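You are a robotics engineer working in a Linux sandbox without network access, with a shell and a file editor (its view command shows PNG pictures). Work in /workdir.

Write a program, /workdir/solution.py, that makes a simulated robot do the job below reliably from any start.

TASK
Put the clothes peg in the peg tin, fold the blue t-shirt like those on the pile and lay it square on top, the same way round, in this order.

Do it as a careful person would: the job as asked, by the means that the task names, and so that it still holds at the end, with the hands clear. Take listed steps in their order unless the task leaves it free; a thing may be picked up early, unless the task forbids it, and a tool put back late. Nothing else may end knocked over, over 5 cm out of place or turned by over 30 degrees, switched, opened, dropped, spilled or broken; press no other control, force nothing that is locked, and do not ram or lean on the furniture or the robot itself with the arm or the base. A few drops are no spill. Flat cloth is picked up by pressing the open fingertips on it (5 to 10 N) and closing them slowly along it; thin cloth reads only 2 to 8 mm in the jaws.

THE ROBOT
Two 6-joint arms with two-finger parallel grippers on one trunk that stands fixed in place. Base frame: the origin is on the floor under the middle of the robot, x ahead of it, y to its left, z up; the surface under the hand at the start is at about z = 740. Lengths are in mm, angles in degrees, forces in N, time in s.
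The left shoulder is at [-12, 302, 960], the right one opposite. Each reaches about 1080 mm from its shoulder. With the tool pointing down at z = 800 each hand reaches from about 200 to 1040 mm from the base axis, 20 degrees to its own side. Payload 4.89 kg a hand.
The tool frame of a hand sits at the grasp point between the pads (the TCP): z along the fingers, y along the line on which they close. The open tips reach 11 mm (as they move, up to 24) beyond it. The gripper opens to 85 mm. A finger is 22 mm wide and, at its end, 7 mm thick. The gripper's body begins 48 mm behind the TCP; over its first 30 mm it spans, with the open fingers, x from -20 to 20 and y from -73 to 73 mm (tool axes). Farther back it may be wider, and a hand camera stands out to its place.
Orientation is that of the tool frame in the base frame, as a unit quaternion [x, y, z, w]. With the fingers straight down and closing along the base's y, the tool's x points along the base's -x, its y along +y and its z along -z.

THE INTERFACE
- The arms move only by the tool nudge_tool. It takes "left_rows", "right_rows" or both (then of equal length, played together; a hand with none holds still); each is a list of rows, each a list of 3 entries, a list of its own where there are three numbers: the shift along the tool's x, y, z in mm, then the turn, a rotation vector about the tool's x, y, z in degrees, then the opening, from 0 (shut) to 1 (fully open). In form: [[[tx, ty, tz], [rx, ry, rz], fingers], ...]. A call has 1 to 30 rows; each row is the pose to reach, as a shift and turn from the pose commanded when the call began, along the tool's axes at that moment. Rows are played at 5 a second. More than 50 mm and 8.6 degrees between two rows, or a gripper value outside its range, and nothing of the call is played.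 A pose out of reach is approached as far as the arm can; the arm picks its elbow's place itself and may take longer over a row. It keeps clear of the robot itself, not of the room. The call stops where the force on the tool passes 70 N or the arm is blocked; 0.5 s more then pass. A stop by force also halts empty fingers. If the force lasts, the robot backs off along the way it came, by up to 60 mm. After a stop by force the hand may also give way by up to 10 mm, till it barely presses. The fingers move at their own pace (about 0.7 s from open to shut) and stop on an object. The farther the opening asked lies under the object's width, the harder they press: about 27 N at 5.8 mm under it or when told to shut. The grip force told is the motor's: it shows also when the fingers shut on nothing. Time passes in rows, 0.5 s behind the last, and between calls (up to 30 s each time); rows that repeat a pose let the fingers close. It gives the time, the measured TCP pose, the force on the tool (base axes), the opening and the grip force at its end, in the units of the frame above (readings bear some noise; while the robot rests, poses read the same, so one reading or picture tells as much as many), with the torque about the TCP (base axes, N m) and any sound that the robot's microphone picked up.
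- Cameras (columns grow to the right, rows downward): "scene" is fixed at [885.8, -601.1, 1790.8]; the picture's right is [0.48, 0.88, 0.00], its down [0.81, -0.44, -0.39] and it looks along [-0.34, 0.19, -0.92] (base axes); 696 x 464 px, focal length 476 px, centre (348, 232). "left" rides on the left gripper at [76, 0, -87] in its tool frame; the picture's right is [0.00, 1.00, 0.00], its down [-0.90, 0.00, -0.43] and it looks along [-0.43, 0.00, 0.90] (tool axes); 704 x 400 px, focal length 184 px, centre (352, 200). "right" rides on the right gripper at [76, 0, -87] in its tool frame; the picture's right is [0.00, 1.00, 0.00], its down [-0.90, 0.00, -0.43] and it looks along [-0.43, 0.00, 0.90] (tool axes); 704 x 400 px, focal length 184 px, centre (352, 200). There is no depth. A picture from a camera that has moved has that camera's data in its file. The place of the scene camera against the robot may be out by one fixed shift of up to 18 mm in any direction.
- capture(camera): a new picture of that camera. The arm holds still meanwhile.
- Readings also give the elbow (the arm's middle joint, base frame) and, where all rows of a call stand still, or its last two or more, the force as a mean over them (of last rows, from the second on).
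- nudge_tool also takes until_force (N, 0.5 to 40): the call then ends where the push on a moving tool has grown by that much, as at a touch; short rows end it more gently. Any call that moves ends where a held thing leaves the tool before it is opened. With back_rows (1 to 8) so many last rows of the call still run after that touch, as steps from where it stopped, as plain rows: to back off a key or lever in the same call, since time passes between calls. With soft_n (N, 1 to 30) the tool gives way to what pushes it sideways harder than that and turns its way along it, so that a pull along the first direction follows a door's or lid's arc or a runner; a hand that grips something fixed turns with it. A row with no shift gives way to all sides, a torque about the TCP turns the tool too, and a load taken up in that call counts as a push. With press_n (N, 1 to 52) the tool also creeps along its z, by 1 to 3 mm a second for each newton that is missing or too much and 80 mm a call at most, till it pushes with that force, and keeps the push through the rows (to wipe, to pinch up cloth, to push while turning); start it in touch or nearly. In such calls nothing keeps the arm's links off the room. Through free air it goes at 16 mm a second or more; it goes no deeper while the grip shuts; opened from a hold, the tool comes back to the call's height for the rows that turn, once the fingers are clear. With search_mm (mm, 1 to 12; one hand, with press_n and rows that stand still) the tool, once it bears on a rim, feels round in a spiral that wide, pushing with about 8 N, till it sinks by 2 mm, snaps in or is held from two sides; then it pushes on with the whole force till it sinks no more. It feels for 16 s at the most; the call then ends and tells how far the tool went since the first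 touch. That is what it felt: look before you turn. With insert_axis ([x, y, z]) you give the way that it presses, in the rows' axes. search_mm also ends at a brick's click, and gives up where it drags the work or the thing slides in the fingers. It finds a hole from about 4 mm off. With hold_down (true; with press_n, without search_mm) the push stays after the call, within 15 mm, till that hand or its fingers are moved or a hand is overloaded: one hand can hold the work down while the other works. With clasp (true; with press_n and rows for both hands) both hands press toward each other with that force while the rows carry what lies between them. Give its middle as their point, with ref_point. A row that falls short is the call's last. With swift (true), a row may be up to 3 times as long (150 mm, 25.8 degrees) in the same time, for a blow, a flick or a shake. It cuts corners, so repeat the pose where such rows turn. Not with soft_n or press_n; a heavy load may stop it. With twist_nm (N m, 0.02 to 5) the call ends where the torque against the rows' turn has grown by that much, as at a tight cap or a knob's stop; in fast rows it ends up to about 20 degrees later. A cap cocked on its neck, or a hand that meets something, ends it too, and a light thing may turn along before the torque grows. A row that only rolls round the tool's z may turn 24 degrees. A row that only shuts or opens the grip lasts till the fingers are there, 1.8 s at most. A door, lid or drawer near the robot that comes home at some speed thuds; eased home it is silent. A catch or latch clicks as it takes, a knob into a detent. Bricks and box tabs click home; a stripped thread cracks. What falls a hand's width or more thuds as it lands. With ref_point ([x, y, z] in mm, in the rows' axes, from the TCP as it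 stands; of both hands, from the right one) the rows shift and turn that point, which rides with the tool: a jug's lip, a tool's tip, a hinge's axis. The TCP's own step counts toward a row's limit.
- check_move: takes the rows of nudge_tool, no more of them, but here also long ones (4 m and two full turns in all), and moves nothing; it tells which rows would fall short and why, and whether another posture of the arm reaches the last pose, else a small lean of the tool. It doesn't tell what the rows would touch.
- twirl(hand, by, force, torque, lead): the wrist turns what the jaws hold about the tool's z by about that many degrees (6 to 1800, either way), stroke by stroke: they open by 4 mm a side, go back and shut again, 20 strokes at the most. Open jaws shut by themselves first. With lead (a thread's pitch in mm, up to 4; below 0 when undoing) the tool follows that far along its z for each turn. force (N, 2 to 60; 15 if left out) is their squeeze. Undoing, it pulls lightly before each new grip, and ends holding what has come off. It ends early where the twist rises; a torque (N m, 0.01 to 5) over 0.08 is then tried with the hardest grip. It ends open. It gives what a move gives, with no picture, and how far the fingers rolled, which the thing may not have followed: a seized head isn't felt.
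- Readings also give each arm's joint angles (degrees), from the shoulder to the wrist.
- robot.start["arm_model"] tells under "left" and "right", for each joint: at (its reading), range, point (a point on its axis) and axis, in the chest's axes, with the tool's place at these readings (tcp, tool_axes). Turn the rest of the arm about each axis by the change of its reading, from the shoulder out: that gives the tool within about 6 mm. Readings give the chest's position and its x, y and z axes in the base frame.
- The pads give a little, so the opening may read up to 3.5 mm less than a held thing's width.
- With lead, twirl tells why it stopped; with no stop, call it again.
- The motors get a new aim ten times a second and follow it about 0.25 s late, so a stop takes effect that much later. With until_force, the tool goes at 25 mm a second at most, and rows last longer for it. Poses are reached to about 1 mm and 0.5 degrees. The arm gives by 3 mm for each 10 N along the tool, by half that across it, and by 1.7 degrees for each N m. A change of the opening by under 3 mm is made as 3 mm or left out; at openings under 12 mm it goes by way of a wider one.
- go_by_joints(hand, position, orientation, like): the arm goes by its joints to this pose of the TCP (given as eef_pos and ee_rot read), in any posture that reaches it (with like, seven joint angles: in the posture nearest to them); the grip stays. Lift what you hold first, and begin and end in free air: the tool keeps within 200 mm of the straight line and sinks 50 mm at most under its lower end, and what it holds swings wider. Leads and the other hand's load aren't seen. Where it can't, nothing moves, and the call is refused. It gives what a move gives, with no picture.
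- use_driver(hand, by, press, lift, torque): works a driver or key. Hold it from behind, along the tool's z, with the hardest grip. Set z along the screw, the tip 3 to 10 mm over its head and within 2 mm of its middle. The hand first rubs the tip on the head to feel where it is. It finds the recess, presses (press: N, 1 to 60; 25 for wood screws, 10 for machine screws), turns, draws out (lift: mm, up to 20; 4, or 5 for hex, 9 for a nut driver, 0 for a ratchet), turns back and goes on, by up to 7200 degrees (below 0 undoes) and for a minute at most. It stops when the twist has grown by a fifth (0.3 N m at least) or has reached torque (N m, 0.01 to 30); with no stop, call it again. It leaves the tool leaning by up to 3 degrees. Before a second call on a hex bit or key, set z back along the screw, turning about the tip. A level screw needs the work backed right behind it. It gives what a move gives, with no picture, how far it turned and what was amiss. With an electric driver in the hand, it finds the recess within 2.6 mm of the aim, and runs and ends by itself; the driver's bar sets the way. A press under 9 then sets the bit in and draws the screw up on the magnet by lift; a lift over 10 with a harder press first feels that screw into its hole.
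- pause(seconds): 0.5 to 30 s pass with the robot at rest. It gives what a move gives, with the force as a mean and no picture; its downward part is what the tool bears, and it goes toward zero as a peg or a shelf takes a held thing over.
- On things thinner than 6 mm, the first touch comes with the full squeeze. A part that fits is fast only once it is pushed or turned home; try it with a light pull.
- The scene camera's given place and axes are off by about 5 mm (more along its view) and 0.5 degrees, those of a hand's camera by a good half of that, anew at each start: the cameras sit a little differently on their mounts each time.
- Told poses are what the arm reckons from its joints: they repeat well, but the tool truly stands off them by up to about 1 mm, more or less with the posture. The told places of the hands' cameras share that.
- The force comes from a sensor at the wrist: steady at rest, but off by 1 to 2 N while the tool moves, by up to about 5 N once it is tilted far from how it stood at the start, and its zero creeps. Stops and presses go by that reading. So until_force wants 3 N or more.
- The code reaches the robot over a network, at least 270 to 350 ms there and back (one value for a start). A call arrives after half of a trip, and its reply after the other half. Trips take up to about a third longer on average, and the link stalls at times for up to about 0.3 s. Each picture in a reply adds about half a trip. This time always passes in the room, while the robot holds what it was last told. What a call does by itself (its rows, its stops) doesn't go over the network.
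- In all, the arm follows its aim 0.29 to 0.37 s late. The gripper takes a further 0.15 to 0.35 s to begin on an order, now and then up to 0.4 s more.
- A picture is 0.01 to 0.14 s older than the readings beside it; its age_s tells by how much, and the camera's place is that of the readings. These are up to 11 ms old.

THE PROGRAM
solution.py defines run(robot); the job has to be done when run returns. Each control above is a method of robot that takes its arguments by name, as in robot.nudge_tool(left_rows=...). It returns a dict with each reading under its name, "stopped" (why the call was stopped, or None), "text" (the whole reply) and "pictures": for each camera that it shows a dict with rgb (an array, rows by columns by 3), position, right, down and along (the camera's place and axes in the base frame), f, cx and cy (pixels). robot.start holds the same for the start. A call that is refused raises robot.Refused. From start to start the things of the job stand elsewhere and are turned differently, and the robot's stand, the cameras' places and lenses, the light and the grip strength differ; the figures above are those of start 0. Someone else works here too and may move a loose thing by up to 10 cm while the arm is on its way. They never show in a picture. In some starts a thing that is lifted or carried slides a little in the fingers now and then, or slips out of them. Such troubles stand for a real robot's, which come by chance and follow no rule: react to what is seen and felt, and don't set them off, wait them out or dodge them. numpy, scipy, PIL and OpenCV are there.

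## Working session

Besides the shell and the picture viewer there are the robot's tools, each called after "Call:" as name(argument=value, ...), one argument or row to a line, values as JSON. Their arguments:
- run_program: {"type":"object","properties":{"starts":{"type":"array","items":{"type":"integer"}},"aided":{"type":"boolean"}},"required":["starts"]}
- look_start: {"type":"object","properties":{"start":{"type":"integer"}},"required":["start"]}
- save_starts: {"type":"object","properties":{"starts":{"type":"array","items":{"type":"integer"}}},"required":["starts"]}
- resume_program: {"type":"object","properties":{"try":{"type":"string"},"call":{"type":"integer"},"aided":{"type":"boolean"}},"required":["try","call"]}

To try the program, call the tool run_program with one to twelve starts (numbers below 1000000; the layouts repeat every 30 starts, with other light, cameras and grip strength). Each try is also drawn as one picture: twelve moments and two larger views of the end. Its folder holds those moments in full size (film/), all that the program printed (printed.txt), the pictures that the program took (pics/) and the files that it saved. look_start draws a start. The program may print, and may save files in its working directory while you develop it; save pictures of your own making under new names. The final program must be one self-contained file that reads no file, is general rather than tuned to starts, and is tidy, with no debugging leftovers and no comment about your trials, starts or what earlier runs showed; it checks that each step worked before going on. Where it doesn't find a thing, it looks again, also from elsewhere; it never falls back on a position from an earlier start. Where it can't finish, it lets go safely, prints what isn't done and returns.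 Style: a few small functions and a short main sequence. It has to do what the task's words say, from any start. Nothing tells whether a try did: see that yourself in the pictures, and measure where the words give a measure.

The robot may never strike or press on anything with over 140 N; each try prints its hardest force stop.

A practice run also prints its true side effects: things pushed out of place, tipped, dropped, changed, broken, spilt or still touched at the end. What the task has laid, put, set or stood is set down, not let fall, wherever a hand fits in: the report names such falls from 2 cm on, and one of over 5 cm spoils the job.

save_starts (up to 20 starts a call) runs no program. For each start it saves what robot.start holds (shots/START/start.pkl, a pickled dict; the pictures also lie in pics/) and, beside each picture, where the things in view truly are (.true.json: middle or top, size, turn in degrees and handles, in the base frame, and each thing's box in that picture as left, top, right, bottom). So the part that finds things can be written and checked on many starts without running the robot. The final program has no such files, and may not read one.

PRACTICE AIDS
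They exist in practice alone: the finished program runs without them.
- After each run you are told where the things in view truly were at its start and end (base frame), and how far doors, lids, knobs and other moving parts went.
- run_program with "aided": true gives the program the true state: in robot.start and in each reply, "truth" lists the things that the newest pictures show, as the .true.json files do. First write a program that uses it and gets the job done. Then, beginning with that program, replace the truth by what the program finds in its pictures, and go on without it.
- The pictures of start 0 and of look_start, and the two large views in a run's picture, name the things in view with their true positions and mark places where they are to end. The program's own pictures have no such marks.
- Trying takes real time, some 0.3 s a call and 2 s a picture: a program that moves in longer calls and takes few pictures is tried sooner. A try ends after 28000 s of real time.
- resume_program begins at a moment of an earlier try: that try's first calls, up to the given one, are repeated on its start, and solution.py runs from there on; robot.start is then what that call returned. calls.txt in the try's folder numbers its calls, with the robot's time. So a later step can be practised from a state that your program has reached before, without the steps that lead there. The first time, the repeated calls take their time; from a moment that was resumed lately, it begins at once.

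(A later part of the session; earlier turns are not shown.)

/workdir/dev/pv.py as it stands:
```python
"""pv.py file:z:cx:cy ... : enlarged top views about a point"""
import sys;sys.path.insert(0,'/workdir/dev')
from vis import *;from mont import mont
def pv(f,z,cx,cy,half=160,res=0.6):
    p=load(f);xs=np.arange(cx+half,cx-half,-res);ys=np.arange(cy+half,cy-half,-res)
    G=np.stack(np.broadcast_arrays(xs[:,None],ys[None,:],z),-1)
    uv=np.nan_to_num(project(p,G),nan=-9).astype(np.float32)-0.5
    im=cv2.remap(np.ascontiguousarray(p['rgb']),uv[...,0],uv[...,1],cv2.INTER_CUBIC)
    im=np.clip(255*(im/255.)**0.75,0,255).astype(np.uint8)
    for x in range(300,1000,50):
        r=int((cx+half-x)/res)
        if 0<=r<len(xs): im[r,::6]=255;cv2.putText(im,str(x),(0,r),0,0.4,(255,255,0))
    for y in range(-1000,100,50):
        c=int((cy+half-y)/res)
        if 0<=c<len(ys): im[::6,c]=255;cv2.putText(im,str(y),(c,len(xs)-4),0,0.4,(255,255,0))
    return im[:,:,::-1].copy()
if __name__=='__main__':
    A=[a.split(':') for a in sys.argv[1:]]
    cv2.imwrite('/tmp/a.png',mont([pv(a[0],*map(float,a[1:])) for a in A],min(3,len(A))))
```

```bash
cd /workdir; cat src/4_task.py; cat src/9_dev.py
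```

```text
# ---------------------------------------------------------------------------------- the peg

def nearest(things, spot, name):
    require(things, f"the {name} is not where it was")
    return min(things, key=lambda thing: length(thing[0] - spot))


def grasp_peg(arms, spot, angle):
    """Homes in on the peg until two looks agree, and grips it across its middle."""
    for _ in range(5):
        yaw = wrap(angle, 180)
        arms.move({"right": [(*spot, TABLE + 140, yaw, 0, 0)]}, opening=0.55)
        aim, (spot, angle) = spot, nearest(find_pegs(arms.look()), spot, "peg")
        if length(spot - aim) < 4 and abs(wrap(angle - yaw, 180)) < 8:
            arms.move({"right": [(*spot, TABLE + 27, yaw, 0, 0)]}, step=25)
            arms.jaws(["right"], 0)
            break
    require(arms.holds("right", 8), "the peg was missed")


def put_peg_in_tin(arms):
    tin = search(arms, find_tin, "tin")
    pegs = find_pegs(look_down_on(arms, tin, TABLE + 250))
    if any(length(spot - tin) < 45 for spot, _ in pegs):
        return True
    spot, angle = search(arms, lambda picture: next(iter(find_pegs(picture)), None), "peg")
    heap = find_shirt(arms.look())
    lane = max(spot[0], 700 if heap is None else GRID[heap][:, 0].max() + 90)
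    grasp_peg(arms, spot, angle)
    held = arms.pose("right")
    arms.move({"right": [raised(held, 40), (lane, held[1], TABLE + 70, held[3], 0, 0),
                         (lane, tin[1] + 170, TABLE + 70, 0, 0, 0), (lane, tin[1] + 150, TABLE + 170, 0, 0, 0)]}, step=35)
    tin = find_tin(look_down_on(arms, tin, TABLE + 170))
    require(tin is not None, "the tin is not where it was")
    require(arms.holds("right", 8), "the peg slipped")
    arms.move({"right": [(*tin, TABLE + 130, 0, 0, 0), (*tin, TABLE + 45, 0, 0, 0)]}, step=25)
    arms.move({"right": [(*tin, TABLE + 30, 0, 0, 0)]}, step=3, until_force=4)
    let_go(arms, ["right"])
    return any(length(spot - tin) < 45 for spot, _ in find_pegs(look_down_on(arms, tin, TABLE + 250)))


# ---------------------------------------------------------------------------------- the shirt

def spread(arms, middle, angle, hang):
    """Lifts the shirt in both hands, pulls it taut and draws it down onto the table toward the robot."""
    x, y = middle
    top = TABLE + hang + 70
    start, width = (arms.pose("left") + arms.pose("right")) / 2, length(arms.line())
    turn = wrap(angle - heading(arms.line()))
    carry(arms, [(*start[:2], start[2] + 110, angle - turn),
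                 ((start[0] + 620) / 2, (start[1] + y) / 2, top - 120, angle - turn / 2),
                 (620, y, top, angle)], width - 10)
    carry(arms, [(620, y, top, angle)], 570, step=8, until_force=3)
    far = min(x + hang + 50, 840)
    carry(arms, [(far, y, top, angle), (far - 10, y, top - 70, angle), (x + 70, y, TABLE + 65, angle),
                 (x, y, TABLE + 33, angle)], length(arms.line()) - 16, step=np.array([35, 30, 35, 25]))
    let_go(arms)


def shake_out(arms, shirt):
    """Hangs the shirt from its farthest tip, takes the end that trails and spreads it between the two."""
    points, middle = shirt.points, shirt.points.mean(0)
    spot, ridge = inside_corner(points, points[np.linalg.norm(points - middle, axis=1).argmax()])
    pinch(arms, {"right": spot}, ridge, opening=0.6)
    held = arms.pose("right")
    way = [(560, -140, 1300), (560, -100, 1270), (560, -560, 820)]
    arms.move({"right": [raised(held, 120)] + [reaching("right", (*p, held[3], 0, 0)) for p in way],
               "left": [PARK] * 3 + [(560, -100, 1100, 0, 0, 0)]})
    tail = find_shirt(arms.look("left"))
    require(tail is not None, "the shirt's end is not to be seen")
    spot, ridge = inside_corner(GRID[tail], corner(GRID[tail], along(90)))
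    pinch(arms, {"left": spot}, ridge, opening=0.6)
    spread(arms, (430, -260), 90, hang=340)


def by_hand(first, second):
    """Two spots as {hand: spot}, the left hand taking the one more on its side."""
    return dict(zip(HANDS, sorted((first, second), key=lambda spot: -spot @ along(105))))


def spread_by_side(arms, shirt):
    """Spreads the shirt by a hem corner and the sleeve above it, which also turns it over."""
    hem, sleeve = (inside_corner(shirt.points, tip)[0] for tip in (shirt.hem(), shirt.sleeve()))
    require(200 < length(hem - sleeve) < 430, "no side of the shirt lies free")
    spots = by_hand(hem, sleeve)
    hem_side = 1 if spots["left"] is hem else -1
    angle = 90 - 16 * hem_side
    pinch(arms, spots, opening=0.55, turn=wrap(angle - heading(spots["left"] - spots["right"])))
    spread(arms, (420, -240 + 28 * hem_side), angle, hang=400)


def edge_point(points, start, direction):
    """Where a line from `start` leaves the cloth."""
    on_line = points[abs((points - start) @ left_of(direction)) < 4]
    return start + direction * ((corner(on_line, direction) - start) @ direction)


def fold_first_side(arms, shirt):
    """Lifts the face-up shirt along a fold line and lays it face down: the flap falls onto its back."""
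    collar = (shirt.neck(1) + shirt.neck(-1)) / 2
    hem_corner = shirt.hem()
    hem = edge_point(shirt.points, hem_corner - (HEM[0] - HEM_WIDTH / 2) * shirt.across, shirt.down)
    shoulder = edge_point(shirt.points, collar + (FOLDED_WIDTH / 2 + 5) * shirt.across, -shirt.down)
    inward = unit(hem - shoulder)
    pinch(arms, by_hand(hem - 14 * inward, shoulder + 16 * inward), opening=0.5)
    spread(arms, (450, -232 + 12 * np.sign(shirt.down[1])), 90, hang=330)


def turn_over(arms, targets, heights, rise, wipes=None):
    """Carries both pinches over the cloth to their targets, low enough for the fold not to run on."""
    ways = {}
    for hand in HANDS:
        start = arms.pose(hand)
        end = np.array([*targets[hand], heights[hand], *start[3:]])
        apex = rise * length(end[:2] - start[:2])
        ways[hand] = [reaching(hand, raised(start + part * (end - start), lift * apex))
                      for part, lift in ((0.1, 0.45), (0.4, 1), (0.9, 0.1), (1, 0))]
    arms.move(ways, step=22)
    let_go(arms, opening=0.25, wipes=wipes)


def mirrored(spot, start, end):
    normal = left_of(unit(end - start))
    return spot - 2 * normal * ((spot - start) @ normal)


def fold_second_side(arms, shirt):
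    """Folds the far side of the face-down shirt in, so that the collar lies in the middle."""
    inward = -shirt.outward
    down = left_of(inward) * np.sign(left_of(inward) @ shirt.down)
    collar, hem, sleeve = (shirt.neck(1) + shirt.neck(-1)) / 2, shirt.hem(), shirt.sleeve()
    to_collar, to_hem = (shirt.near_edge + spot @ inward for spot in (collar, hem))
    report("first side", to_collar, to_hem, (hem - collar) @ down, shirt.match, shirt.openness)
    require(shirt.match > 0.87 and abs(to_collar - FOLDED_WIDTH / 2) < 16 and 205 < to_hem < 270
            and (hem - collar) @ down > 395, "the first side is not folded straight")
    fold = (collar + inward * (0.75 * FOLDED_WIDTH + 8 - to_collar / 2), hem + inward * (HEM_WIDTH - to_hem))
    hem, sleeve = hem - 14 * (inward + down), inside_corner(shirt.points, sleeve, 17)[0]
    spots = by_hand(hem, sleeve)
    pinch(arms, spots, heading(down), opening=0.4)
    turn_over(arms, {h: mirrored(spots[h], *fold) + 6 * down * (spots[h] is hem) for h in HANDS},
              {h: TABLE + (35 if spots[h] is hem else 44) for h in HANDS}, 0.28,
              {h: -32 * inward for h in HANDS if spots[h] is sleeve})
    return down


def outline(mask, down):
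    """A folded shirt's axis from collar to hem, the collar end of that axis, and its length."""
    require(mask is not None, "the shirt is not to be seen")
    points = GRID[mask]
    for _ in range(2):
        depth, offset = points @ down, points @ left_of(down)
        rows = np.arange(depth.min() + 50, depth.max() - 20, 6)
        edges = np.array([np.percentile(offset[abs(depth - row) < 3], (0, 100)) for row in rows])
        slope, middle = np.polyfit(rows - depth.min(), edges.mean(1), 1)
        top, down = depth.min() * down + middle * left_of(down), unit(down + slope * left_of(down))
    return down, top, np.ptp(depth), edges - edges.mean()


def end_spots(points, down, inset):
    """Where to pinch the two corners of a folded shirt's lower end."""
    spots = []
    for across in (left_of(down), -left_of(down)):
        end = points[points @ down > (points @ down).max() - 45]
        side = corner(end, across)
        spots.append(edge_point(points, side - 21 * across, down) - inset * down)
    return spots


def fold_in_half(arms, down):
    """Lays the hem up onto the shoulders."""
    mask = find_shirt(overview(arms), TABLE + 9)
    down, top, size, edges = outline(mask, down)
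    widths = np.ptp(edges, axis=1)
    report("strip", size, widths[::8], heading(down))
    require(size > 395 and widths.max() < FOLDED_WIDTH + 22 and widths[:25].min() > FOLDED_WIDTH - 28,
            "the sides are not folded straight")
    spots = dict(zip(HANDS, sorted(end_spots(GRID[mask], down, 13), key=lambda spot: spot[0])))
    pinch(arms, spots)
    crease = top + FOLDED_LENGTH * down
    turn_over(arms, {h: mirrored(spots[h], crease, crease + left_of(down)) for h in HANDS},
              {h: TABLE + 48 for h in HANDS}, rise=0.36)
    return down


def pinch_packet(arms, down, turn=0):
    """Checks the folded shirt and takes it by the two ends of its last fold."""
    mask = find_shirt(overview(arms), TABLE + 16)
    down, top, size, edges = outline(mask, down)
    report("packet", size, np.ptp(edges, axis=1)[::4], heading(down))
    require(abs(size - FOLDED_LENGTH) < 22 and np.ptp(edges) < FOLDED_WIDTH + 30, "the last fold is not square")
    pinch(arms, dict(zip(HANDS, end_spots(GRID[mask], down, 8))), ground=TABLE + 5, turn=turn)
    return down


def make_room(arms, down):
    """Draws the folded shirt to the left end of the table."""
    down = pinch_packet(arms, down)
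    start = (arms.pose("left") + arms.pose("right")) / 2
    carry(arms, [(*start[:2], start[2] + 12, 180), (500, -50, start[2] + 8, 180), (500, -45, start[2] + 4, 180)],
          length(arms.line()), step=20)
    let_go(arms)
    return along(90)


# ---------------------------------------------------------------------------------- the pile

def measure_pile(arms, near):
    pile = find_pile(look_down_on(arms, near - (40, 0), TABLE + 300))
    require(pile is not None, "the pile is not where it was")
    return pile


def slide_pile(arms, start, end, up):
    """Pushes the pile sideways with both open fingertips against its lowest shirt."""
    push = left_of(up) * np.sign(left_of(up) @ (end - start))

    def behind(middle, back, height):
        return (*(middle - (FOLDED_WIDTH / 2 + 13 + back) * push), TABLE + height, heading(push), *(15 * push))

    arms.move({"right": [behind(start, 40, 220), behind(start, 40, 70), behind(start, 40, 21), behind(end, 0, 21)]},
              step=np.array([45, 40, 15, 14]), opening=1)
    arms.move({"right": [behind(end, 30, 23), behind(end, 30, 220)]}, step=np.array([15, 40]))


def lay_on_pile(arms, down, pile, up):
    """Hangs the folded shirt from its last fold and draws it over the pile, front up."""
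    angle = heading(up) + 90
    down = pinch_packet(arms, down, turn=wrap(heading(-up) - heading(-down)))
    start, width = (arms.pose("left") + arms.pose("right"))[:2] / 2, length(arms.line()) + 4
    turn = wrap(angle - heading(arms.line()))
    top = TABLE + PILE_HEIGHT + 24
    edge = pile - up * FOLDED_LENGTH / 2
    hung, beyond = start - 150 * down, edge + 265 * up
    carry(arms, [(*(start - 25 * down), TABLE + 90, angle - turn), (*hung, TABLE + 290, angle - turn),
                 (*((hung + beyond) / 2), top + 270, angle - turn / 2), (*beyond, top + 270, angle)], width, step=28)
    carry(arms, [(*beyond, top + 175, angle), (*(edge + 55 * up), top + 38, angle), (*(edge + 15 * up), top + 14, angle)],
          width, step=np.array([20, 22, 15]))
    let_go(arms)


def check_on_pile(arms, pile, up):
    arms.move({"left": [PARK]})
    picture = look_down_on(arms, pile, TABLE + 400)
    down, top, size, edges = outline(find_shirt(picture, TABLE + PILE_HEIGHT + 16), -up)
    off = top + down * size / 2 - pile
    report("laid", size, np.ptp(edges, axis=1)[::4], off @ up, off @ left_of(up), wrap(heading(-down) - heading(up)))


def put_shirt_on_pile(arms, down):
    if down[1] > 0:
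        down = make_room(arms, down)
    home, up = measure_pile(arms, search(arms, find_pile, "pile")[0])
    pile = np.array([min(home[0], 495), -440])
    slide_pile(arms, home, pile, up)
    pile, turned = measure_pile(arms, pile)
    lay_on_pile(arms, down, pile, turned)
    check_on_pile(arms, pile, turned)
    slide_pile(arms, pile, home, up)
    check_on_pile(arms, home, up)


def tend_shirt(arms, history):
    """One step of spreading the shirt or, once it lies flat and face up, all of the rest."""
    picture = overview(arms)
    shirt = Shirt(search(arms, find_shirt, "shirt") if find_shirt(picture) is None else find_shirt(picture))
    face_up = any(length(sail - shirt.place((0, 165))) < 60 for sail in find_sails(picture, TABLE + 4))
    stuck = len(history) > 1 and max(history[-2:] + [shirt.openness]) < 0.8 and shirt.openness < history[-1] + 0.1
    history.append(shirt.openness)
    report("state", shirt.match, shirt.openness, face_up, stuck, heading(shirt.down))
    if shirt.openness < 0.38 or stuck:
        history.clear()
        shake_out(arms, shirt)
    elif not (face_up and shirt.openness > 0.82 and shirt.match > 0.87 and abs(shirt.down[1]) > 0.85):
        spread_by_side(arms, shirt)
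    else:
        fold_first_side(arms, shirt)
        down = fold_second_side(arms, Shirt(search(arms, find_shirt, "shirt")))
        put_shirt_on_pile(arms, fold_in_half(arms, down))
        return True
    return False


# ---------------------------------------------------------------------------------- the job

def set_down(arms):
    """Lowers whatever is still held onto the middle of the table and frees both hands."""
    lifted = [h for h in HANDS if arms.holds(h) and arms.pose(h)[2] > TABLE + 110][-1:]
    let_go(arms, [h for h in HANDS if h not in lifted], 0.6)
    for hand in lifted:
        if hand == "right":
            arms.move({"left": [PARK]})
        else:
            arms.move({"right": [(450, -650, 1130, 0, 0, 0)]})
        now = arms.pose(hand)
        arms.move({hand: [reaching(hand, (620, -150, now[2], now[3], 0, 0)), (500, -250, TABLE + 45, now[3], 0, 0)]}, step=30)
        let_go(arms, [hand], 0.6)


def persist(arms, step, tries):
    """Repeats a step until it has checked that it is done."""
    for _ in range(tries):
        try:
            if step():
                return True
        except (Setback, arms.robot.Refused) as trouble:
            print("Setback:", trouble)
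            try:
                set_down(arms)
            except (Setback, arms.robot.Refused):
                arms.jaws(HANDS, 1)
    return False


def run(robot):
    arms, history = Arms(robot), []
    if not persist(arms, lambda: put_peg_in_tin(arms), 5):
        print("Not done: the peg is not in the tin, and the t-shirt is not folded.")
    elif not persist(arms, lambda: tend_shirt(arms, history), 9):
        print("Not done: the t-shirt does not lie folded on the pile.")
    else:
        print("Done.")


# ---- dev hooks
import time as _time, builtins as _b
_log = open('log.txt', 'a')
def log(*a): _b.print(*a, file=_log, flush=True)
def print(*a): log('PRINT', *a); _b.print(*a)
def report(*a): log('R', *[x if isinstance(x, (str, bool)) else np.round(np.asarray(x, float), 2 if np.abs(x).max() < 1.5 else 0).tolist() for x in a])
class _Spy:
    def __init__(s, r):
        s.r = r; s.start = r.start; s.Refused = r.Refused; s.n = 0; s.t0 = _time.time(); s.truth = {t['name']: t for t in r.start.get('truth', [])}
    def nudge_tool(s, **k):
        import inspect
        r = s.r.nudge_tool(**k); s.n += 1; a = Arms(s); a.state = r
        who = '<'.join([f.function for f in inspect.stack(0)[1:] if f.function not in ('play', 'move', 'jaws', '<lambda>')][:2])
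        sh = [arm_shape(h, a.pose(h))[0] for h in HANDS]
        log(f"#{s.n} [{_time.time()-s.t0:.0f} t={r['t']:.0f}] {who}", *[f"{h[0]} {a.pose(h).round().astype(int).tolist()} F{np.round(r[h+'_force']).astype(int).tolist()} g{r[h+'_finger_gap']}/{r[h+'_gripper_force']:.0f}" for h in HANDS if h + '_rows' in k],
            f"gap{gap_between(*sh):.0f}/{min(map(gap_to_sideboard, sh)):.0f}", (r['stopped'] or '')[:90])
        return r
    def pause(s, **k):
        s.n += 1; return s.r.pause(**k)
    def capture(s, camera):
        r = s.r.capture(camera=camera); s.n += 1
        s.truth.update({t['name']: t for t in r.get('truth', [])}); t = s.truth.get('blue t-shirt')
        P=[(*[round(x) for x in q['centre'][:2]],round(q['yaw'])) for q in r.get('truth', []) if q['name']=='folded t-shirt']
        log(f'#{s.n} cap {camera}', *P, *(([[round(x) for x in c] for c in t['own_corners']], t['neck'], t['lies_open'], t['top_z']) if t else ()))
        return r
_run = run
def run(robot):
    robot = _Spy(robot)
    if 'entry' in globals():
        arms = Arms(robot)
        arms.opening = {h: min(1, robot.start[h + '_finger_gap'] / 85) if robot.start[h + '_finger_gap'] > 20 else 0 for h in HANDS}
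        entry(arms)
    else: _run(robot)
```

```bash
cd /workdir; cat dev/fin.py dev/seq.py dev/stages.py dev/res.py dev/e2.py; ls runs | tail -30; ls runs/017_start0 runs/017_start0/film; python dev/fin.py 017
```

```text
"""fin.py run [k]: enlarged top view of the k-th last right-camera picture of each start"""
import sys,glob;sys.path.insert(0,'/workdir/dev')
from pv import *
k=int(sys.argv[2]) if len(sys.argv)>2 else 1
ims=[];names=[]
for d in sorted(glob.glob(f'/workdir/runs/{sys.argv[1]}_start*'),key=lambda d:int(d.split('start')[1])):
    f=sorted(glob.glob(d+'/pics/*_right.png'))[-k];p=load(f)
    if p['position'][2]>1280: ims.append(pv(f,745,560,-250,300,1.5))
    else: ims.append(pv(f,798,*p['position'][:2],160,0.8))
    names.append(d.split('start')[1]+' '+f[-13:-10])
cv2.imwrite('/tmp/a.png',mont(ims,4,1,names))
"""seq.py run starts [from [to]]: overview pictures in order, with the fitted pattern"""
import sys,glob,os;sys.path.insert(0,'/workdir/dev')
from pv import *
exec(''.join(open(f).read() for f in sorted(glob.glob('/workdir/src/[1-2]_*.py'))))
def overviews(d):
    out=[];last=None
    for f in sorted(glob.glob(d+'/pics/*_right.png'))[1:]:
        p=load(f)
        if p['position'][2]<1280: continue
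        m=find_shirt(p)
        if m is None: continue
        if last is not None and (m^last).sum()<0.03*m.sum(): continue
        last=m;out.append((f,p,m))
    return out
def draw(f,p,m,res=2.0,half=310,fit=True):
    cx,cy=590,-250;im=pv(f,744,cx,cy,half,res)
    px=lambda q:(int((cy+half-q[1])/res),int((cx+half-q[0])/res))
    if fit:
        s=Shirt(m);P=[s.place(q,1) for q in HALF_SHIRT]+[s.place(q,-1) for q in HALF_SHIRT[::-1]]
        cv2.polylines(im,[np.int32([px(q) for q in P])],True,(0,255,0),1)
        cv2.putText(im,f'{s.match:.2f} {s.openness:.2f}',(150,14),0,0.5,(255,255,255))
    return im
if __name__=='__main__':
    ims=[];names=[];a=int(sys.argv[3]) if len(sys.argv)>3 else 1;b=int(sys.argv[4]) if len(sys.argv)>4 else None
    for s in sys.argv[2].split(','):
        for f,p,m in overviews(f'/workdir/runs/{sys.argv[1]}_start{s}')[a:b]:
            ims.append(draw(f,p,m));names.append(s+' '+f[-13:-10])
    cv2.imwrite('/tmp/a.png',mont(ims,6,1,names))
"""stages.py run starts: the pictures before the last first-side fold and after each fold"""
import sys,glob,re;sys.path.insert(0,'/workdir/dev')
from pv import *
ims=[];names=[]
for s in sys.argv[2].split(','):
    d=f'/workdir/runs/{sys.argv[1]}_start{s}';L=open(d+'/log.txt').read().split('\n')
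    fs=sorted(f for f in glob.glob(d+'/pics/*.png') if '000_' not in f)
    k=-1;at={}
    for l in L:
        if ' cap ' in l: k+=1
        m=re.match(r'R (state|first|strip|packet)',l)
        if m and not(m[1]=='packet' and at.get('packet',-1)>at.get('strip',0)): at[m[1]]=k
    for n in('state','first','strip','packet'):
        if n in at: ims.append(pv(fs[at[n]],745,570,-235,265,1.25));names.append(s+' '+fs[at[n]][-13:-10])
        else: ims.append(ims[-1]*0);names.append('')
cv2.imwrite('/tmp/a.png',mont(ims,4,1,names))
"""res.py run: all pictures of a run, top views where the camera looks down from high"""
import sys,glob;sys.path.insert(0,'/workdir/dev')
from pv import *
ims=[];names=[]
for r in sys.argv[1].split(','):
  fs=[f for f in sorted(glob.glob(f'/workdir/runs/{r}*/pics/*.png')) if '/000_' not in f]
  if len(sys.argv)>2: fs=[fs[int(i)] for i in sys.argv[2].split(',')]
  for f in fs:
    p=load(f)
    if 'scene' in f: im=cv2.resize(p['rgb'][100:350,200:450,::-1],(440,440))
    elif p['position'][2]<1000 or 'left' in f: im=cv2.resize(p['rgb'][0:330,(0 if 'right' in f else 187):][:,:330,::-1] if 0 else p['rgb'][:,:,::-1],None,fx=440/704,fy=440/704)
    elif p['position'][2]>1280: im=pv(f,750,560,-235,275,1.25)
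    else: im=pv(f,798,*p['position'][:2],154,0.7)
    ims.append(im);names.append(r+' '+f[-13:-4])
cv2.imwrite('/tmp/a.png',mont(ims,min(4,len(ims)),1,names))

def side_view(arms, pile):
    arms.move({"left": [PARK]})
    arms.move({"right": [(pile[0]+40, pile[1]-260, 1000, 0,0,0),(pile[0]+40, pile[1]-260, 790, 0,0,0)]},opening=1);arms.look()
    arms.move({"right": [(pile[0]+40, pile[1]-260, 1000, 0,0,0)]})

def fold_collar(arms, down):
    mask = find_shirt(overview(arms), TABLE + 9)
    down, top, size, edges = outline(mask, down)
    widths = np.ptp(edges, axis=1)
    report("strip", size, widths[::8], heading(down))
    half = widths[:6].mean() / 2 - 20
    spots = dict(zip(HANDS, sorted([top + 32 * down + side * half * left_of(down) for side in (1, -1)], key=lambda spot: spot[0])))
    pinch(arms, spots)
    crease = top + 216 * down
    turn_over(arms, {h: mirrored(spots[h], crease, crease + left_of(down)) - 14*down for h in HANDS},
              {h: TABLE + 46 for h in HANDS}, 0.36, {h: 45*down for h in HANDS})
    return -down

def pinch_fold(arms, down, turn=0):
    mask = find_shirt(overview(arms), TABLE + 16)
    down, top, size, edges = outline(mask, down)
    report("packet", size, np.ptp(edges, axis=1)[::4], heading(down))
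    pinch(arms, dict(zip(HANDS, end_spots(GRID[mask], down, 8)[::-1])), ground=TABLE + 5, turn=turn)
    return down, size

def entry(arms):
    global HEM_WIDTH
    HEM_WIDTH=172
    down = fold_second_side(arms, Shirt(search(arms, find_shirt, "shirt")))
    down = fold_collar(arms, down)
    down, size = pinch_fold(arms, down, wrap(180 - heading(down)))
    start, angle = (arms.pose("left") + arms.pose("right")) / 2, heading(arms.line())
    angle = 90 + wrap(angle - 90)
    carry(arms, [(*start[:2], start[2] + 8, angle), (655, -220, start[2] + 8, 90), (645, -220, start[2] + 4, 90)], length(arms.line()), step=15)
    let_go(arms)
    home, up = measure_pile(arms, search(arms, find_pile, "pile")[0])
    pile = np.array([min(home[0], 495), -220])
    slide_pile(arms, home, pile, up)
    pile, up = measure_pile(arms, pile)
    down, size = pinch_fold(arms, along(180))
    start, angle = (arms.pose("left") + arms.pose("right")) / 2, heading(up) + 90
    edge = pile - up * size / 2;top = TABLE + PILE_HEIGHT + 24
    carry(arms, [(*(start[:2] - 15 * up), top + 30, angle), (*(pile + 50 * up), top + 75, angle), (*(edge + 70 * up), top + 40, angle), (*(edge + 12 * up), top + 10, angle)], length(arms.line()), step=15)
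    let_go(arms)
    check_on_pile(arms, pile, up)
    side_view(arms, pile)
008_start14
008_start18
008_start2
008_start3
008_start4
008_start5
008_start6
008_start7
009_start18
010_start18
011_start18
012_start18
013_start18
014_start18
015_start18
016_start18
017_start0
017_start1
017_start10
017_start13
017_start14
017_start18
017_start2
017_start3
017_start4
017_start5
017_start6
017_start7
018_start10
019_start10
runs/017_start0:
calls.txt
film
film.png
log.txt
pics
printed.txt
solution.py

runs/017_start0/film:
00_0s.png
01_22s.png
02_43s.png
03_57s.png
04_78s.png
05_107s.png
06_128s.png
07_157s.png
08_189s.png
09_215s.png
10_252s.png
11_299s.png
```

View /tmp/a.png

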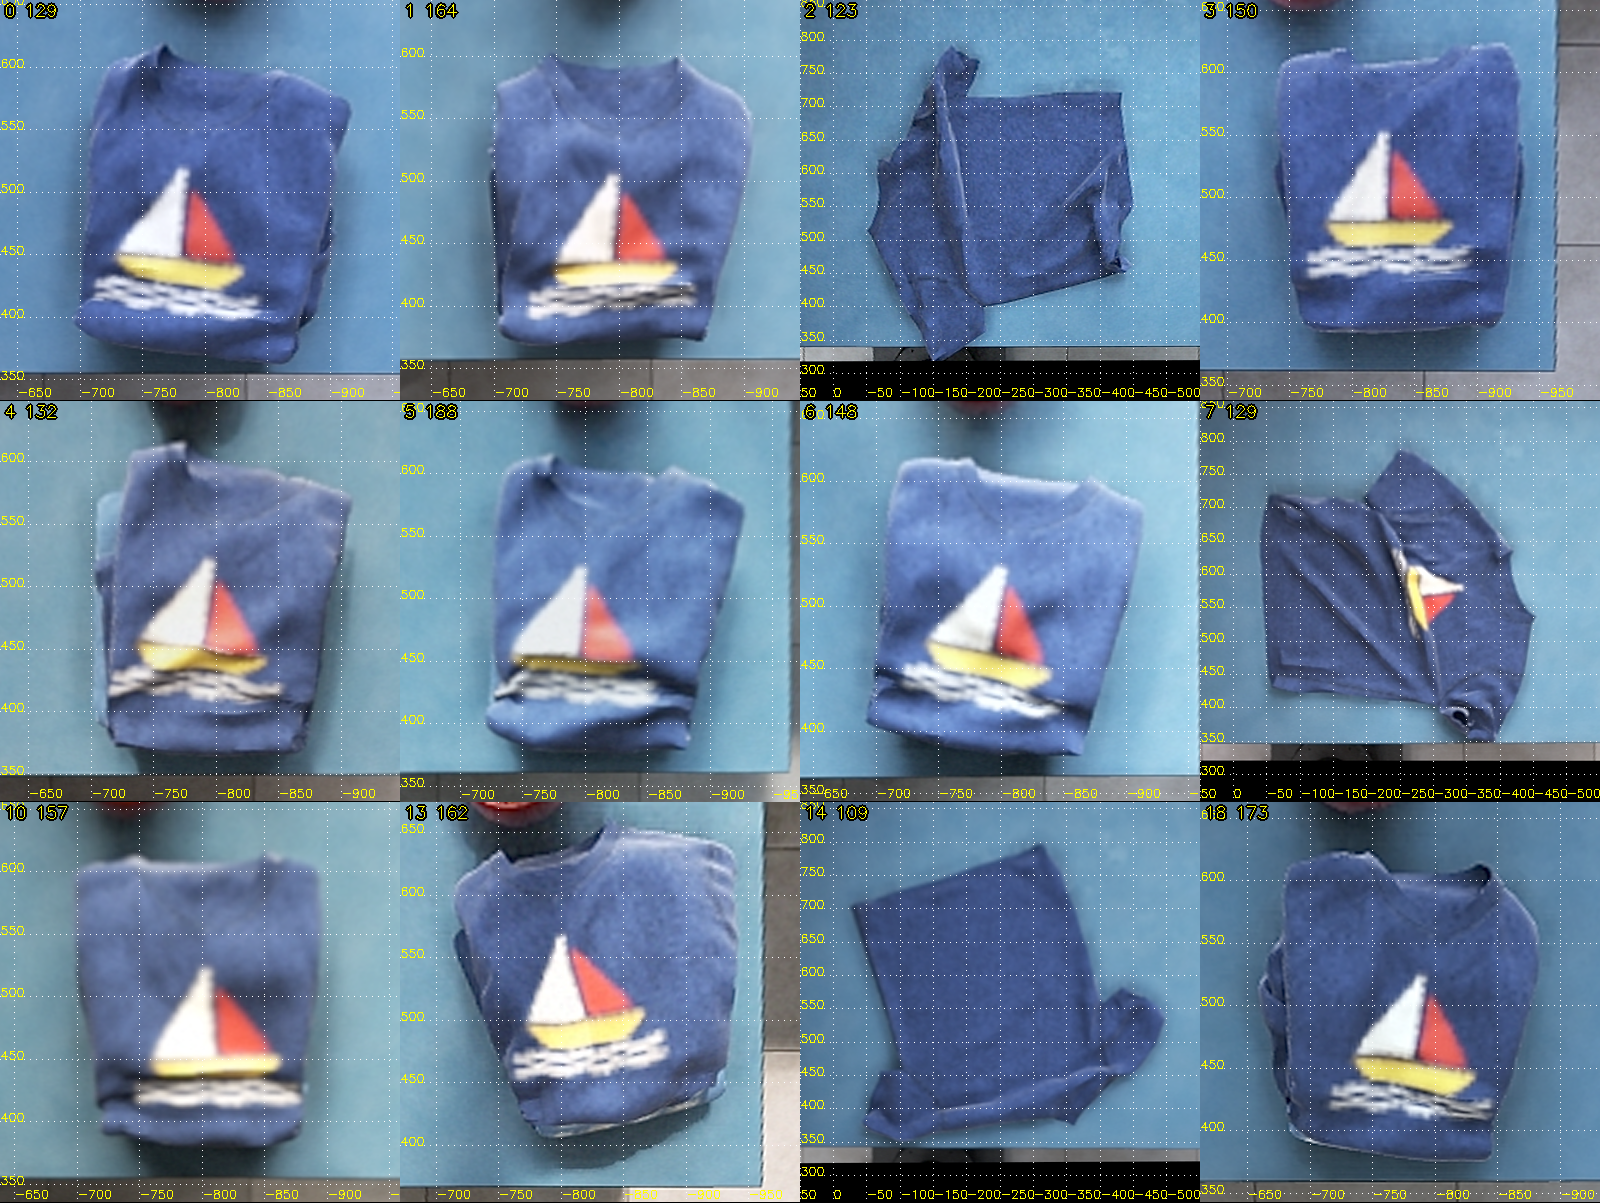

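View /workdir/start0/pics/000_scene.png

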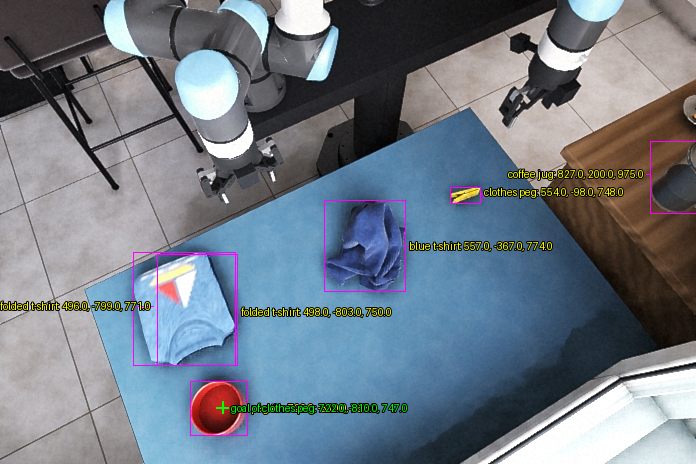

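```bash
cd /workdir; sed -n '/^#8[0-9] /,$p' runs/017_start10/log.txt | cut -c1-230; python dev/stages.py 017 10,3,6
```

```text
#80 [886 t=198] carry<spread l [449, -46, 774, 90, 0, 0] F[1, -1, 0] g3.8/9 r [450, -440, 774, 90, 0, 0] F[1, 0, 1] g4.5/6 gap237/118 
#81 [903 t=200] let_go<spread l [449, -46, 773, 90, 0, 0] F[0, 0, 0] g33.9/0 r [450, -439, 774, 90, 0, 0] F[0, 0, 0] g34.6/0 gap237/118 
#82 [915 t=202] let_go<spread l [448, -46, 943, 90, 0, 0] F[0, -1, -1] g33.9/0 r [450, -440, 944, 90, 0, 0] F[0, 0, -1] g34.6/0 gap238/152 
#83 [918 t=206] overview<search l [421, 131, 1129, 0, 0, 0] F[0, -1, 0] g85.1/0 r [620, -281, 1213, 0, 0, 0] F[0, 0, 0] g84.8/0 gap318/261 
#84 cap right [[658, -437, 742], [508, -437, 751], [588, -103, 756], [746, -105, 752]] [520.0, -19.0, 744.0] 0.72 764.0
R first side 79.0 232.0 422.0 0.95 0.77
#85 [933 t=211] pinch<fold_second_side l [735, -122, 765, -90, 0, 0] F[0, -1, 2] g33.9/0 r [653, -422, 766, -90, 0, 0] F[0, 0, 2] g33.6/0 gap165/26 
#86 [1010 t=219] pinch<fold_second_side l [735, -122, 766, -90, 0, 0] F[-1, 1, 7] g3.8/18 r [653, -421, 767, -90, 0, 0] F[-1, 0, 7] g6.4/3 gap164/27 
#87 [1051 t=223] turn_over<fold_second_side l [480, -109, 776, -90, 0, 0] F[0, -1, 1] g3.8/18 r [534, -422, 770, -90, 0, 0] F[0, 0, 2] g3.2/24 gap170/100 
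#88 [1069 t=225] let_go<turn_over l [480, -109, 776, -90, 0, 0] F[0, -1, 0] g33.9/0 r [534, -422, 770, -90, 0, 0] F[0, 0, 1] g33.9/0 gap170/101 
#89 [1080 t=227] let_go<turn_over l [479, -109, 946, -90, 0, 0] F[0, -1, 0] g33.9/0 r [533, -422, 940, -90, 0, 0] F[0, 0, 0] g33.9/0 gap170/165 
#90 [1082 t=231] overview<fold_in_half l [420, 129, 1130, 0, 0, 0] F[0, -1, 0] g85.1/0 r [620, -280, 1212, 0, 0, 0] F[-1, 0, 0] g85.1/0 gap312/262 
#91 cap right [[535, -436, 751], [505, -440, 751], [565, -109, 752], [473, -103, 768]] [500.0, -22.0, 743.0] 0.47 768.0
R strip 433.0 [170.0, 168.0, 162.0, 160.0, 160.0, 160.0, 160.0, 160.0] -88.0
#92 [1092 t=236] pinch<fold_in_half l [451, -441, 769, -15, 21, -6] F[-1, -1, 0] g38.4/0 r [566, -430, 769, 5, -22, -2] F[0, 0, 3] g38.7/0 gap43/264 
#93 [1131 t=241] pinch<fold_in_half l [453, -442, 769, -15, 22, -6] F[-1, 1, 6] g3.5/23 r [567, -430, 770, 5, -22, -2] F[-2, 1, 7] g4.5/24 gap44/263 
#94 [1205 t=246] turn_over<fold_in_half l [439, -53, 785, -15, 21, -6] F[0, -1, 0] g3.2/24 r [555, -56, 785, 5, -22, -2] F[-1, -1, 0] g4.5/24 gap45/46 
#95 [1227 t=248] let_go<turn_over l [439, -53, 784, -15, 21, -6] F[-1, -1, 0] g34.6/0 r [555, -56, 784, 5, -22, -2] F[-1, 0, 0] g33.9/0 gap45/46 
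#96 [1248 t=251] let_go<turn_over l [439, -52, 954, -15, 21, -6] F[0, -1, -1] g34.6/0 r [554, -56, 954, 5, -22, -2] F[-1, 0, -1] g34.6/0 gap45/106 
#97 [1253 t=253] overview<search l [420, 129, 1130, 0, 0, 0] F[0, -1, -1] g85.1/0 r [620, -280, 1214, 0, 0, 0] F[0, 0, 0] g85.1/0 gap313/262 
#98 cap right [[519, -29, 752], [484, -30, 762], [566, -84, 750], [468, -66, 756]] [500.0, 2.0, 743.0] 0.25 787.0
#99 [1257 t=258] look_down_on<measure_pile r [531, -797, 1039, 0, 0, 0] F[0, 0, 0] g85.1/0 gap580/263 
#100 cap right [[519, -29, 752], [484, -30, 762], [566, -84, 750], [468, -66, 756]] [500.0, 2.0, 743.0] 0.25 787.0
#101 [1265 t=265] slide_pile<put_shirt_on_pile r [503, -820, 762, 93, -1, 15] F[0, -1, 2] g85.1/0 gap678/263 
#102 [1274 t=270] slide_pile<put_shirt_on_pile r [502, -546, 761, 93, -1, 15] F[0, -1, 1] g85.1/0 gap573/262 
#103 [1276 t=273] slide_pile<put_shirt_on_pile r [502, -575, 960, 94, -1, 15] F[0, 0, 0] g85.1/0 gap535/262 
#104 [1279 t=276] look_down_on<measure_pile r [532, -440, 1041, 0, 0, 0] F[0, 0, 0] g85.1/0 gap418/263 
#105 cap right [[519, -29, 752], [484, -30, 762], [566, -84, 750], [468, -66, 756]] [500.0, 2.0, 743.0] 0.25 787.0
#106 [1282 t=279] overview<pinch_packet l [420, 129, 1130, 0, 0, 0] F[0, -1, 0] g85.1/0 r [620, -281, 1214, 0, 0, 0] F[0, 0, 0] g85.1/0 gap314/262 
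#107 cap right [[519, -29, 752], [484, -30, 762], [566, -84, 750], [468, -66, 756]] [500.0, 2.0, 743.0] 0.25 787.0
R packet 222.0 [170.0, 170.0, 168.0, 168.0, 170.0, 170.0, 168.0] -90.0
#108 [1295 t=284] pinch<pinch_packet l [564, -205, 772, 1, -12, 0] F[0, -1, 3] g38.4/1 r [436, -207, 774, 1, 22, 0] F[0, 0, 2] g38.1/0 gap37/105 
#109 [1356 t=288] pinch<pinch_packet l [564, -205, 773, 1, -12, 0] F[1, -2, 7] g7.7/14 r [436, -207, 773, 1, 22, 0] F[0, 1, 8] g6.1/14 gap36/105 
#110 [1450 t=295] carry<lay_on_pile l [631, -347, 1072, 90, 10, -34] F[1, 0, -1] g4.8/23 r [632, -476, 1073, 90, 0, 20] F[0, 1, 0] g3.8/24 gap80/187 
#111 [1484 t=296] carry<lay_on_pile l [633, -366, 1076, 95, 12, -35] F[1, 0, 0] g4.8/23 r [645, -497, 1076, 95, -2, 21] F[0, 1, 1] g3.8/24 gap87/197 
#112 [1613 t=302] carry<lay_on_pile l [385, -389, 821, 95, 2, -21] F[3, 0, 4] g4.5/24 r [396, -520, 821, 95, -2, 21] F[2, 0, 5] g3.8/23 gap57/231 
#113 [1650 t=304] let_go<lay_on_pile l [385, -389, 821, 95, 2, -21] F[0, -2, 0] g34.6/0 r [396, -520, 820, 95, -2, 21] F[0, 0, 1] g33.9/0 gap57/232 
#114 [1664 t=306] let_go<lay_on_pile l [384, -388, 989, 95, 2, -21] F[0, -1, -1] g34.6/0 r [395, -520, 990, 95, -2, 20] F[0, 0, 0] g33.9/0 gap57/330 
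#115 [1668 t=310] check_on_pile<put_shirt_on_pile l [420, 130, 1131, 0, 0, 0] F[1, -1, 0] g34.6/0 gap495/263 
#116 [1674 t=314] look_down_on<check_on_pile r [563, -446, 1140, 0, 0, 0] F[0, 0, 0] g33.9/0 gap431/263 
#117 cap right [[538, -358, 792], [559, -497, 783], [544, -385, 796], [542, -463, 783]] [597.0, -433.0, 776.0] 0.29 822.0
R laid 241.0 [197.0, 193.0, 193.0, 187.0, 179.0, 171.0, 167.0, 158.0] -0.44 6.0 -5.0
#118 [1712 t=321] slide_pile<put_shirt_on_pile r [482, -439, 763, -86, 1, -15] F[-1, 2, 2] g85.1/1 gap403/263 
#119 [1785 t=326] slide_pile<put_shirt_on_pile r [491, -691, 759, -86, 1, -15] F[0, 1, 0] g85.1/0 gap600/263 
#120 [1791 t=328] slide_pile<put_shirt_on_pile r [489, -661, 960, -86, 1, -15] F[0, 0, 0] g85.1/0 gap529/263 
#121 [1792 t=330] check_on_pile<put_shirt_on_pile l [420, 130, 1129, 0, 0, 0] F[0, -1, 1] g34.6/0 gap532/262 
#122 [1795 t=333] look_down_on<check_on_pile r [574, -797, 1139, 0, 0, 0] F[0, 0, 0] g85.1/0 gap589/262 
#123 cap right [[561, -716, 792], [570, -856, 783], [565, -744, 796], [555, -821, 783]] [613.0, -796.0, 775.0] 0.29 821.0
R laid 240.0 [196.0, 193.0, 190.0, 184.0, 176.0, 168.0, 166.0, 155.0] 2.0 4.0 -8.0
PRINT Done.
```

View /tmp/a.png

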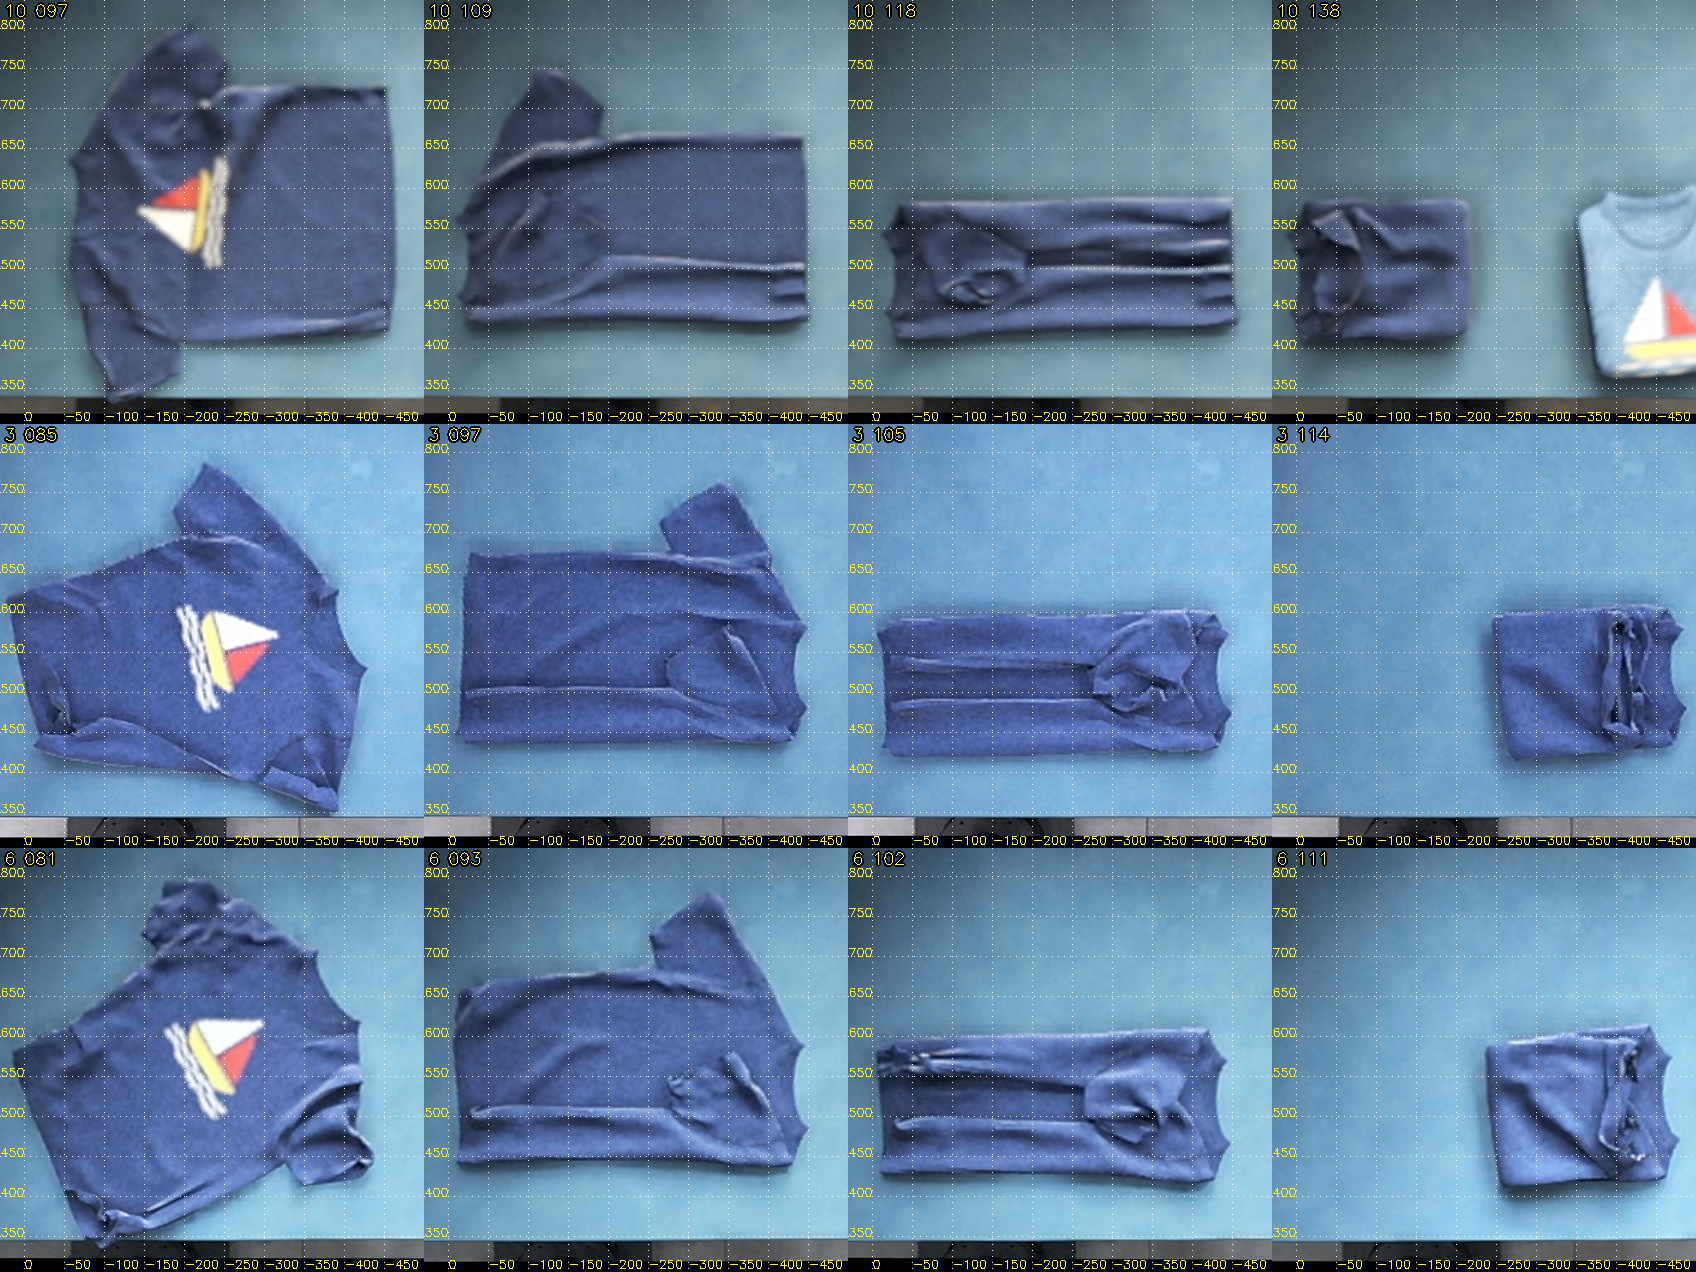

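```bash
cd /workdir; cat dev/e1.py; python dev/res.py 018,019; grep -h '^R' runs/018*/log.txt runs/019*/log.txt
```

```text
def side_view(arms, pile):
    arms.move({"left": [PARK]})
    arms.move({"right": [(pile[0]+76, pile[1]-230, 1000, 0,0,0),(pile[0]+76, pile[1]-230, 790, 0,0,0)]});arms.look()
    arms.move({"right": [(pile[0]+76, pile[1]-230, 1000, 0,0,0)]})

def lay_by_collar(arms, down, pile, up):
    mask = find_shirt(overview(arms), TABLE + 16)
    down, top, size, edges = outline(mask, down)
    report("packet", size, np.ptp(edges, axis=1)[::4], heading(down))
    half = np.ptp(edges, axis=1).mean() / 2 - 20
    spots = [top + 22 * down + side * half * left_of(down) for side in (1, -1)]
    angle = heading(up) + 90
    turn = wrap(heading(-up) - heading(down))
    pinch(arms, dict(zip(HANDS, spots[::-1])), ground=TABLE + 5, turn=turn)
    start, width = (arms.pose("left") + arms.pose("right"))[:2] / 2, length(arms.line()) + 4
    top = TABLE + PILE_HEIGHT + 24
    end = pile + up * (size / 2 - 36)
    edge = pile - up * size / 2
    hung, before = start + 130 * down, edge - 15 * up
    carry(arms, [(*(start + 15 * down), TABLE + 90, angle - turn), (*hung, TABLE + 290, angle - turn),
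                 (*((hung + before) / 2), top + 240, angle - turn / 2), (*before, top + 240, angle)], width, step=28)
    arms.look('left');arms.robot.capture('scene')
    carry(arms, [(*before, top + 195, angle), (*(end - 50 * up), top + 48, angle), (*end, top + 14, angle)],
          width, step=np.array([20, 22, 15]))
    let_go(arms, opening=0.2, wipe=40 * up)

def entry(arms):
    global FOLDED_LENGTH, HEM_WIDTH, FOLDED_WIDTH
    FOLDED_LENGTH=216;HEM_WIDTH=176
    down = fold_second_side(arms, Shirt(search(arms, find_shirt, "shirt")))
    FOLDED_WIDTH=186
    down = fold_in_half(arms, down)
    home, up = measure_pile(arms, search(arms, find_pile, "pile")[0])
    pile = np.array([min(home[0], 495), -360])
    slide_pile(arms, home, pile, up)
    pile, turned = measure_pile(arms, pile)
    lay_by_collar(arms, down, pile, turned)
    check_on_pile(arms, pile, turned)
    side_view(arms, pile)
R first side 79.0 230.0 425.0 0.95 0.77
R strip 431.0 [174.0, 172.0, 168.0, 164.0, 162.0, 156.0, 146.0, 130.0] -92.0
R packet 217.0 [173.0, 174.0, 173.0, 169.0, 169.0, 170.0, 173.0] -93.0
R laid 211.0 [183.0, 189.0, 189.0, 185.0, 175.0, 173.0] -7.0 29.0 -21.0
R first side 79.0 230.0 425.0 0.95 0.77
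R strip 428.0 [172.0, 170.0, 164.0, 164.0, 162.0, 162.0, 160.0, 156.0] -89.0
R packet 216.0 [164.0, 164.0, 164.0, 168.0, 170.0, 170.0, 164.0] 93.0
R packet 220.0 [167.0, 177.0, 177.0, 174.0, 172.0, 166.0, 162.0] 165.0
```

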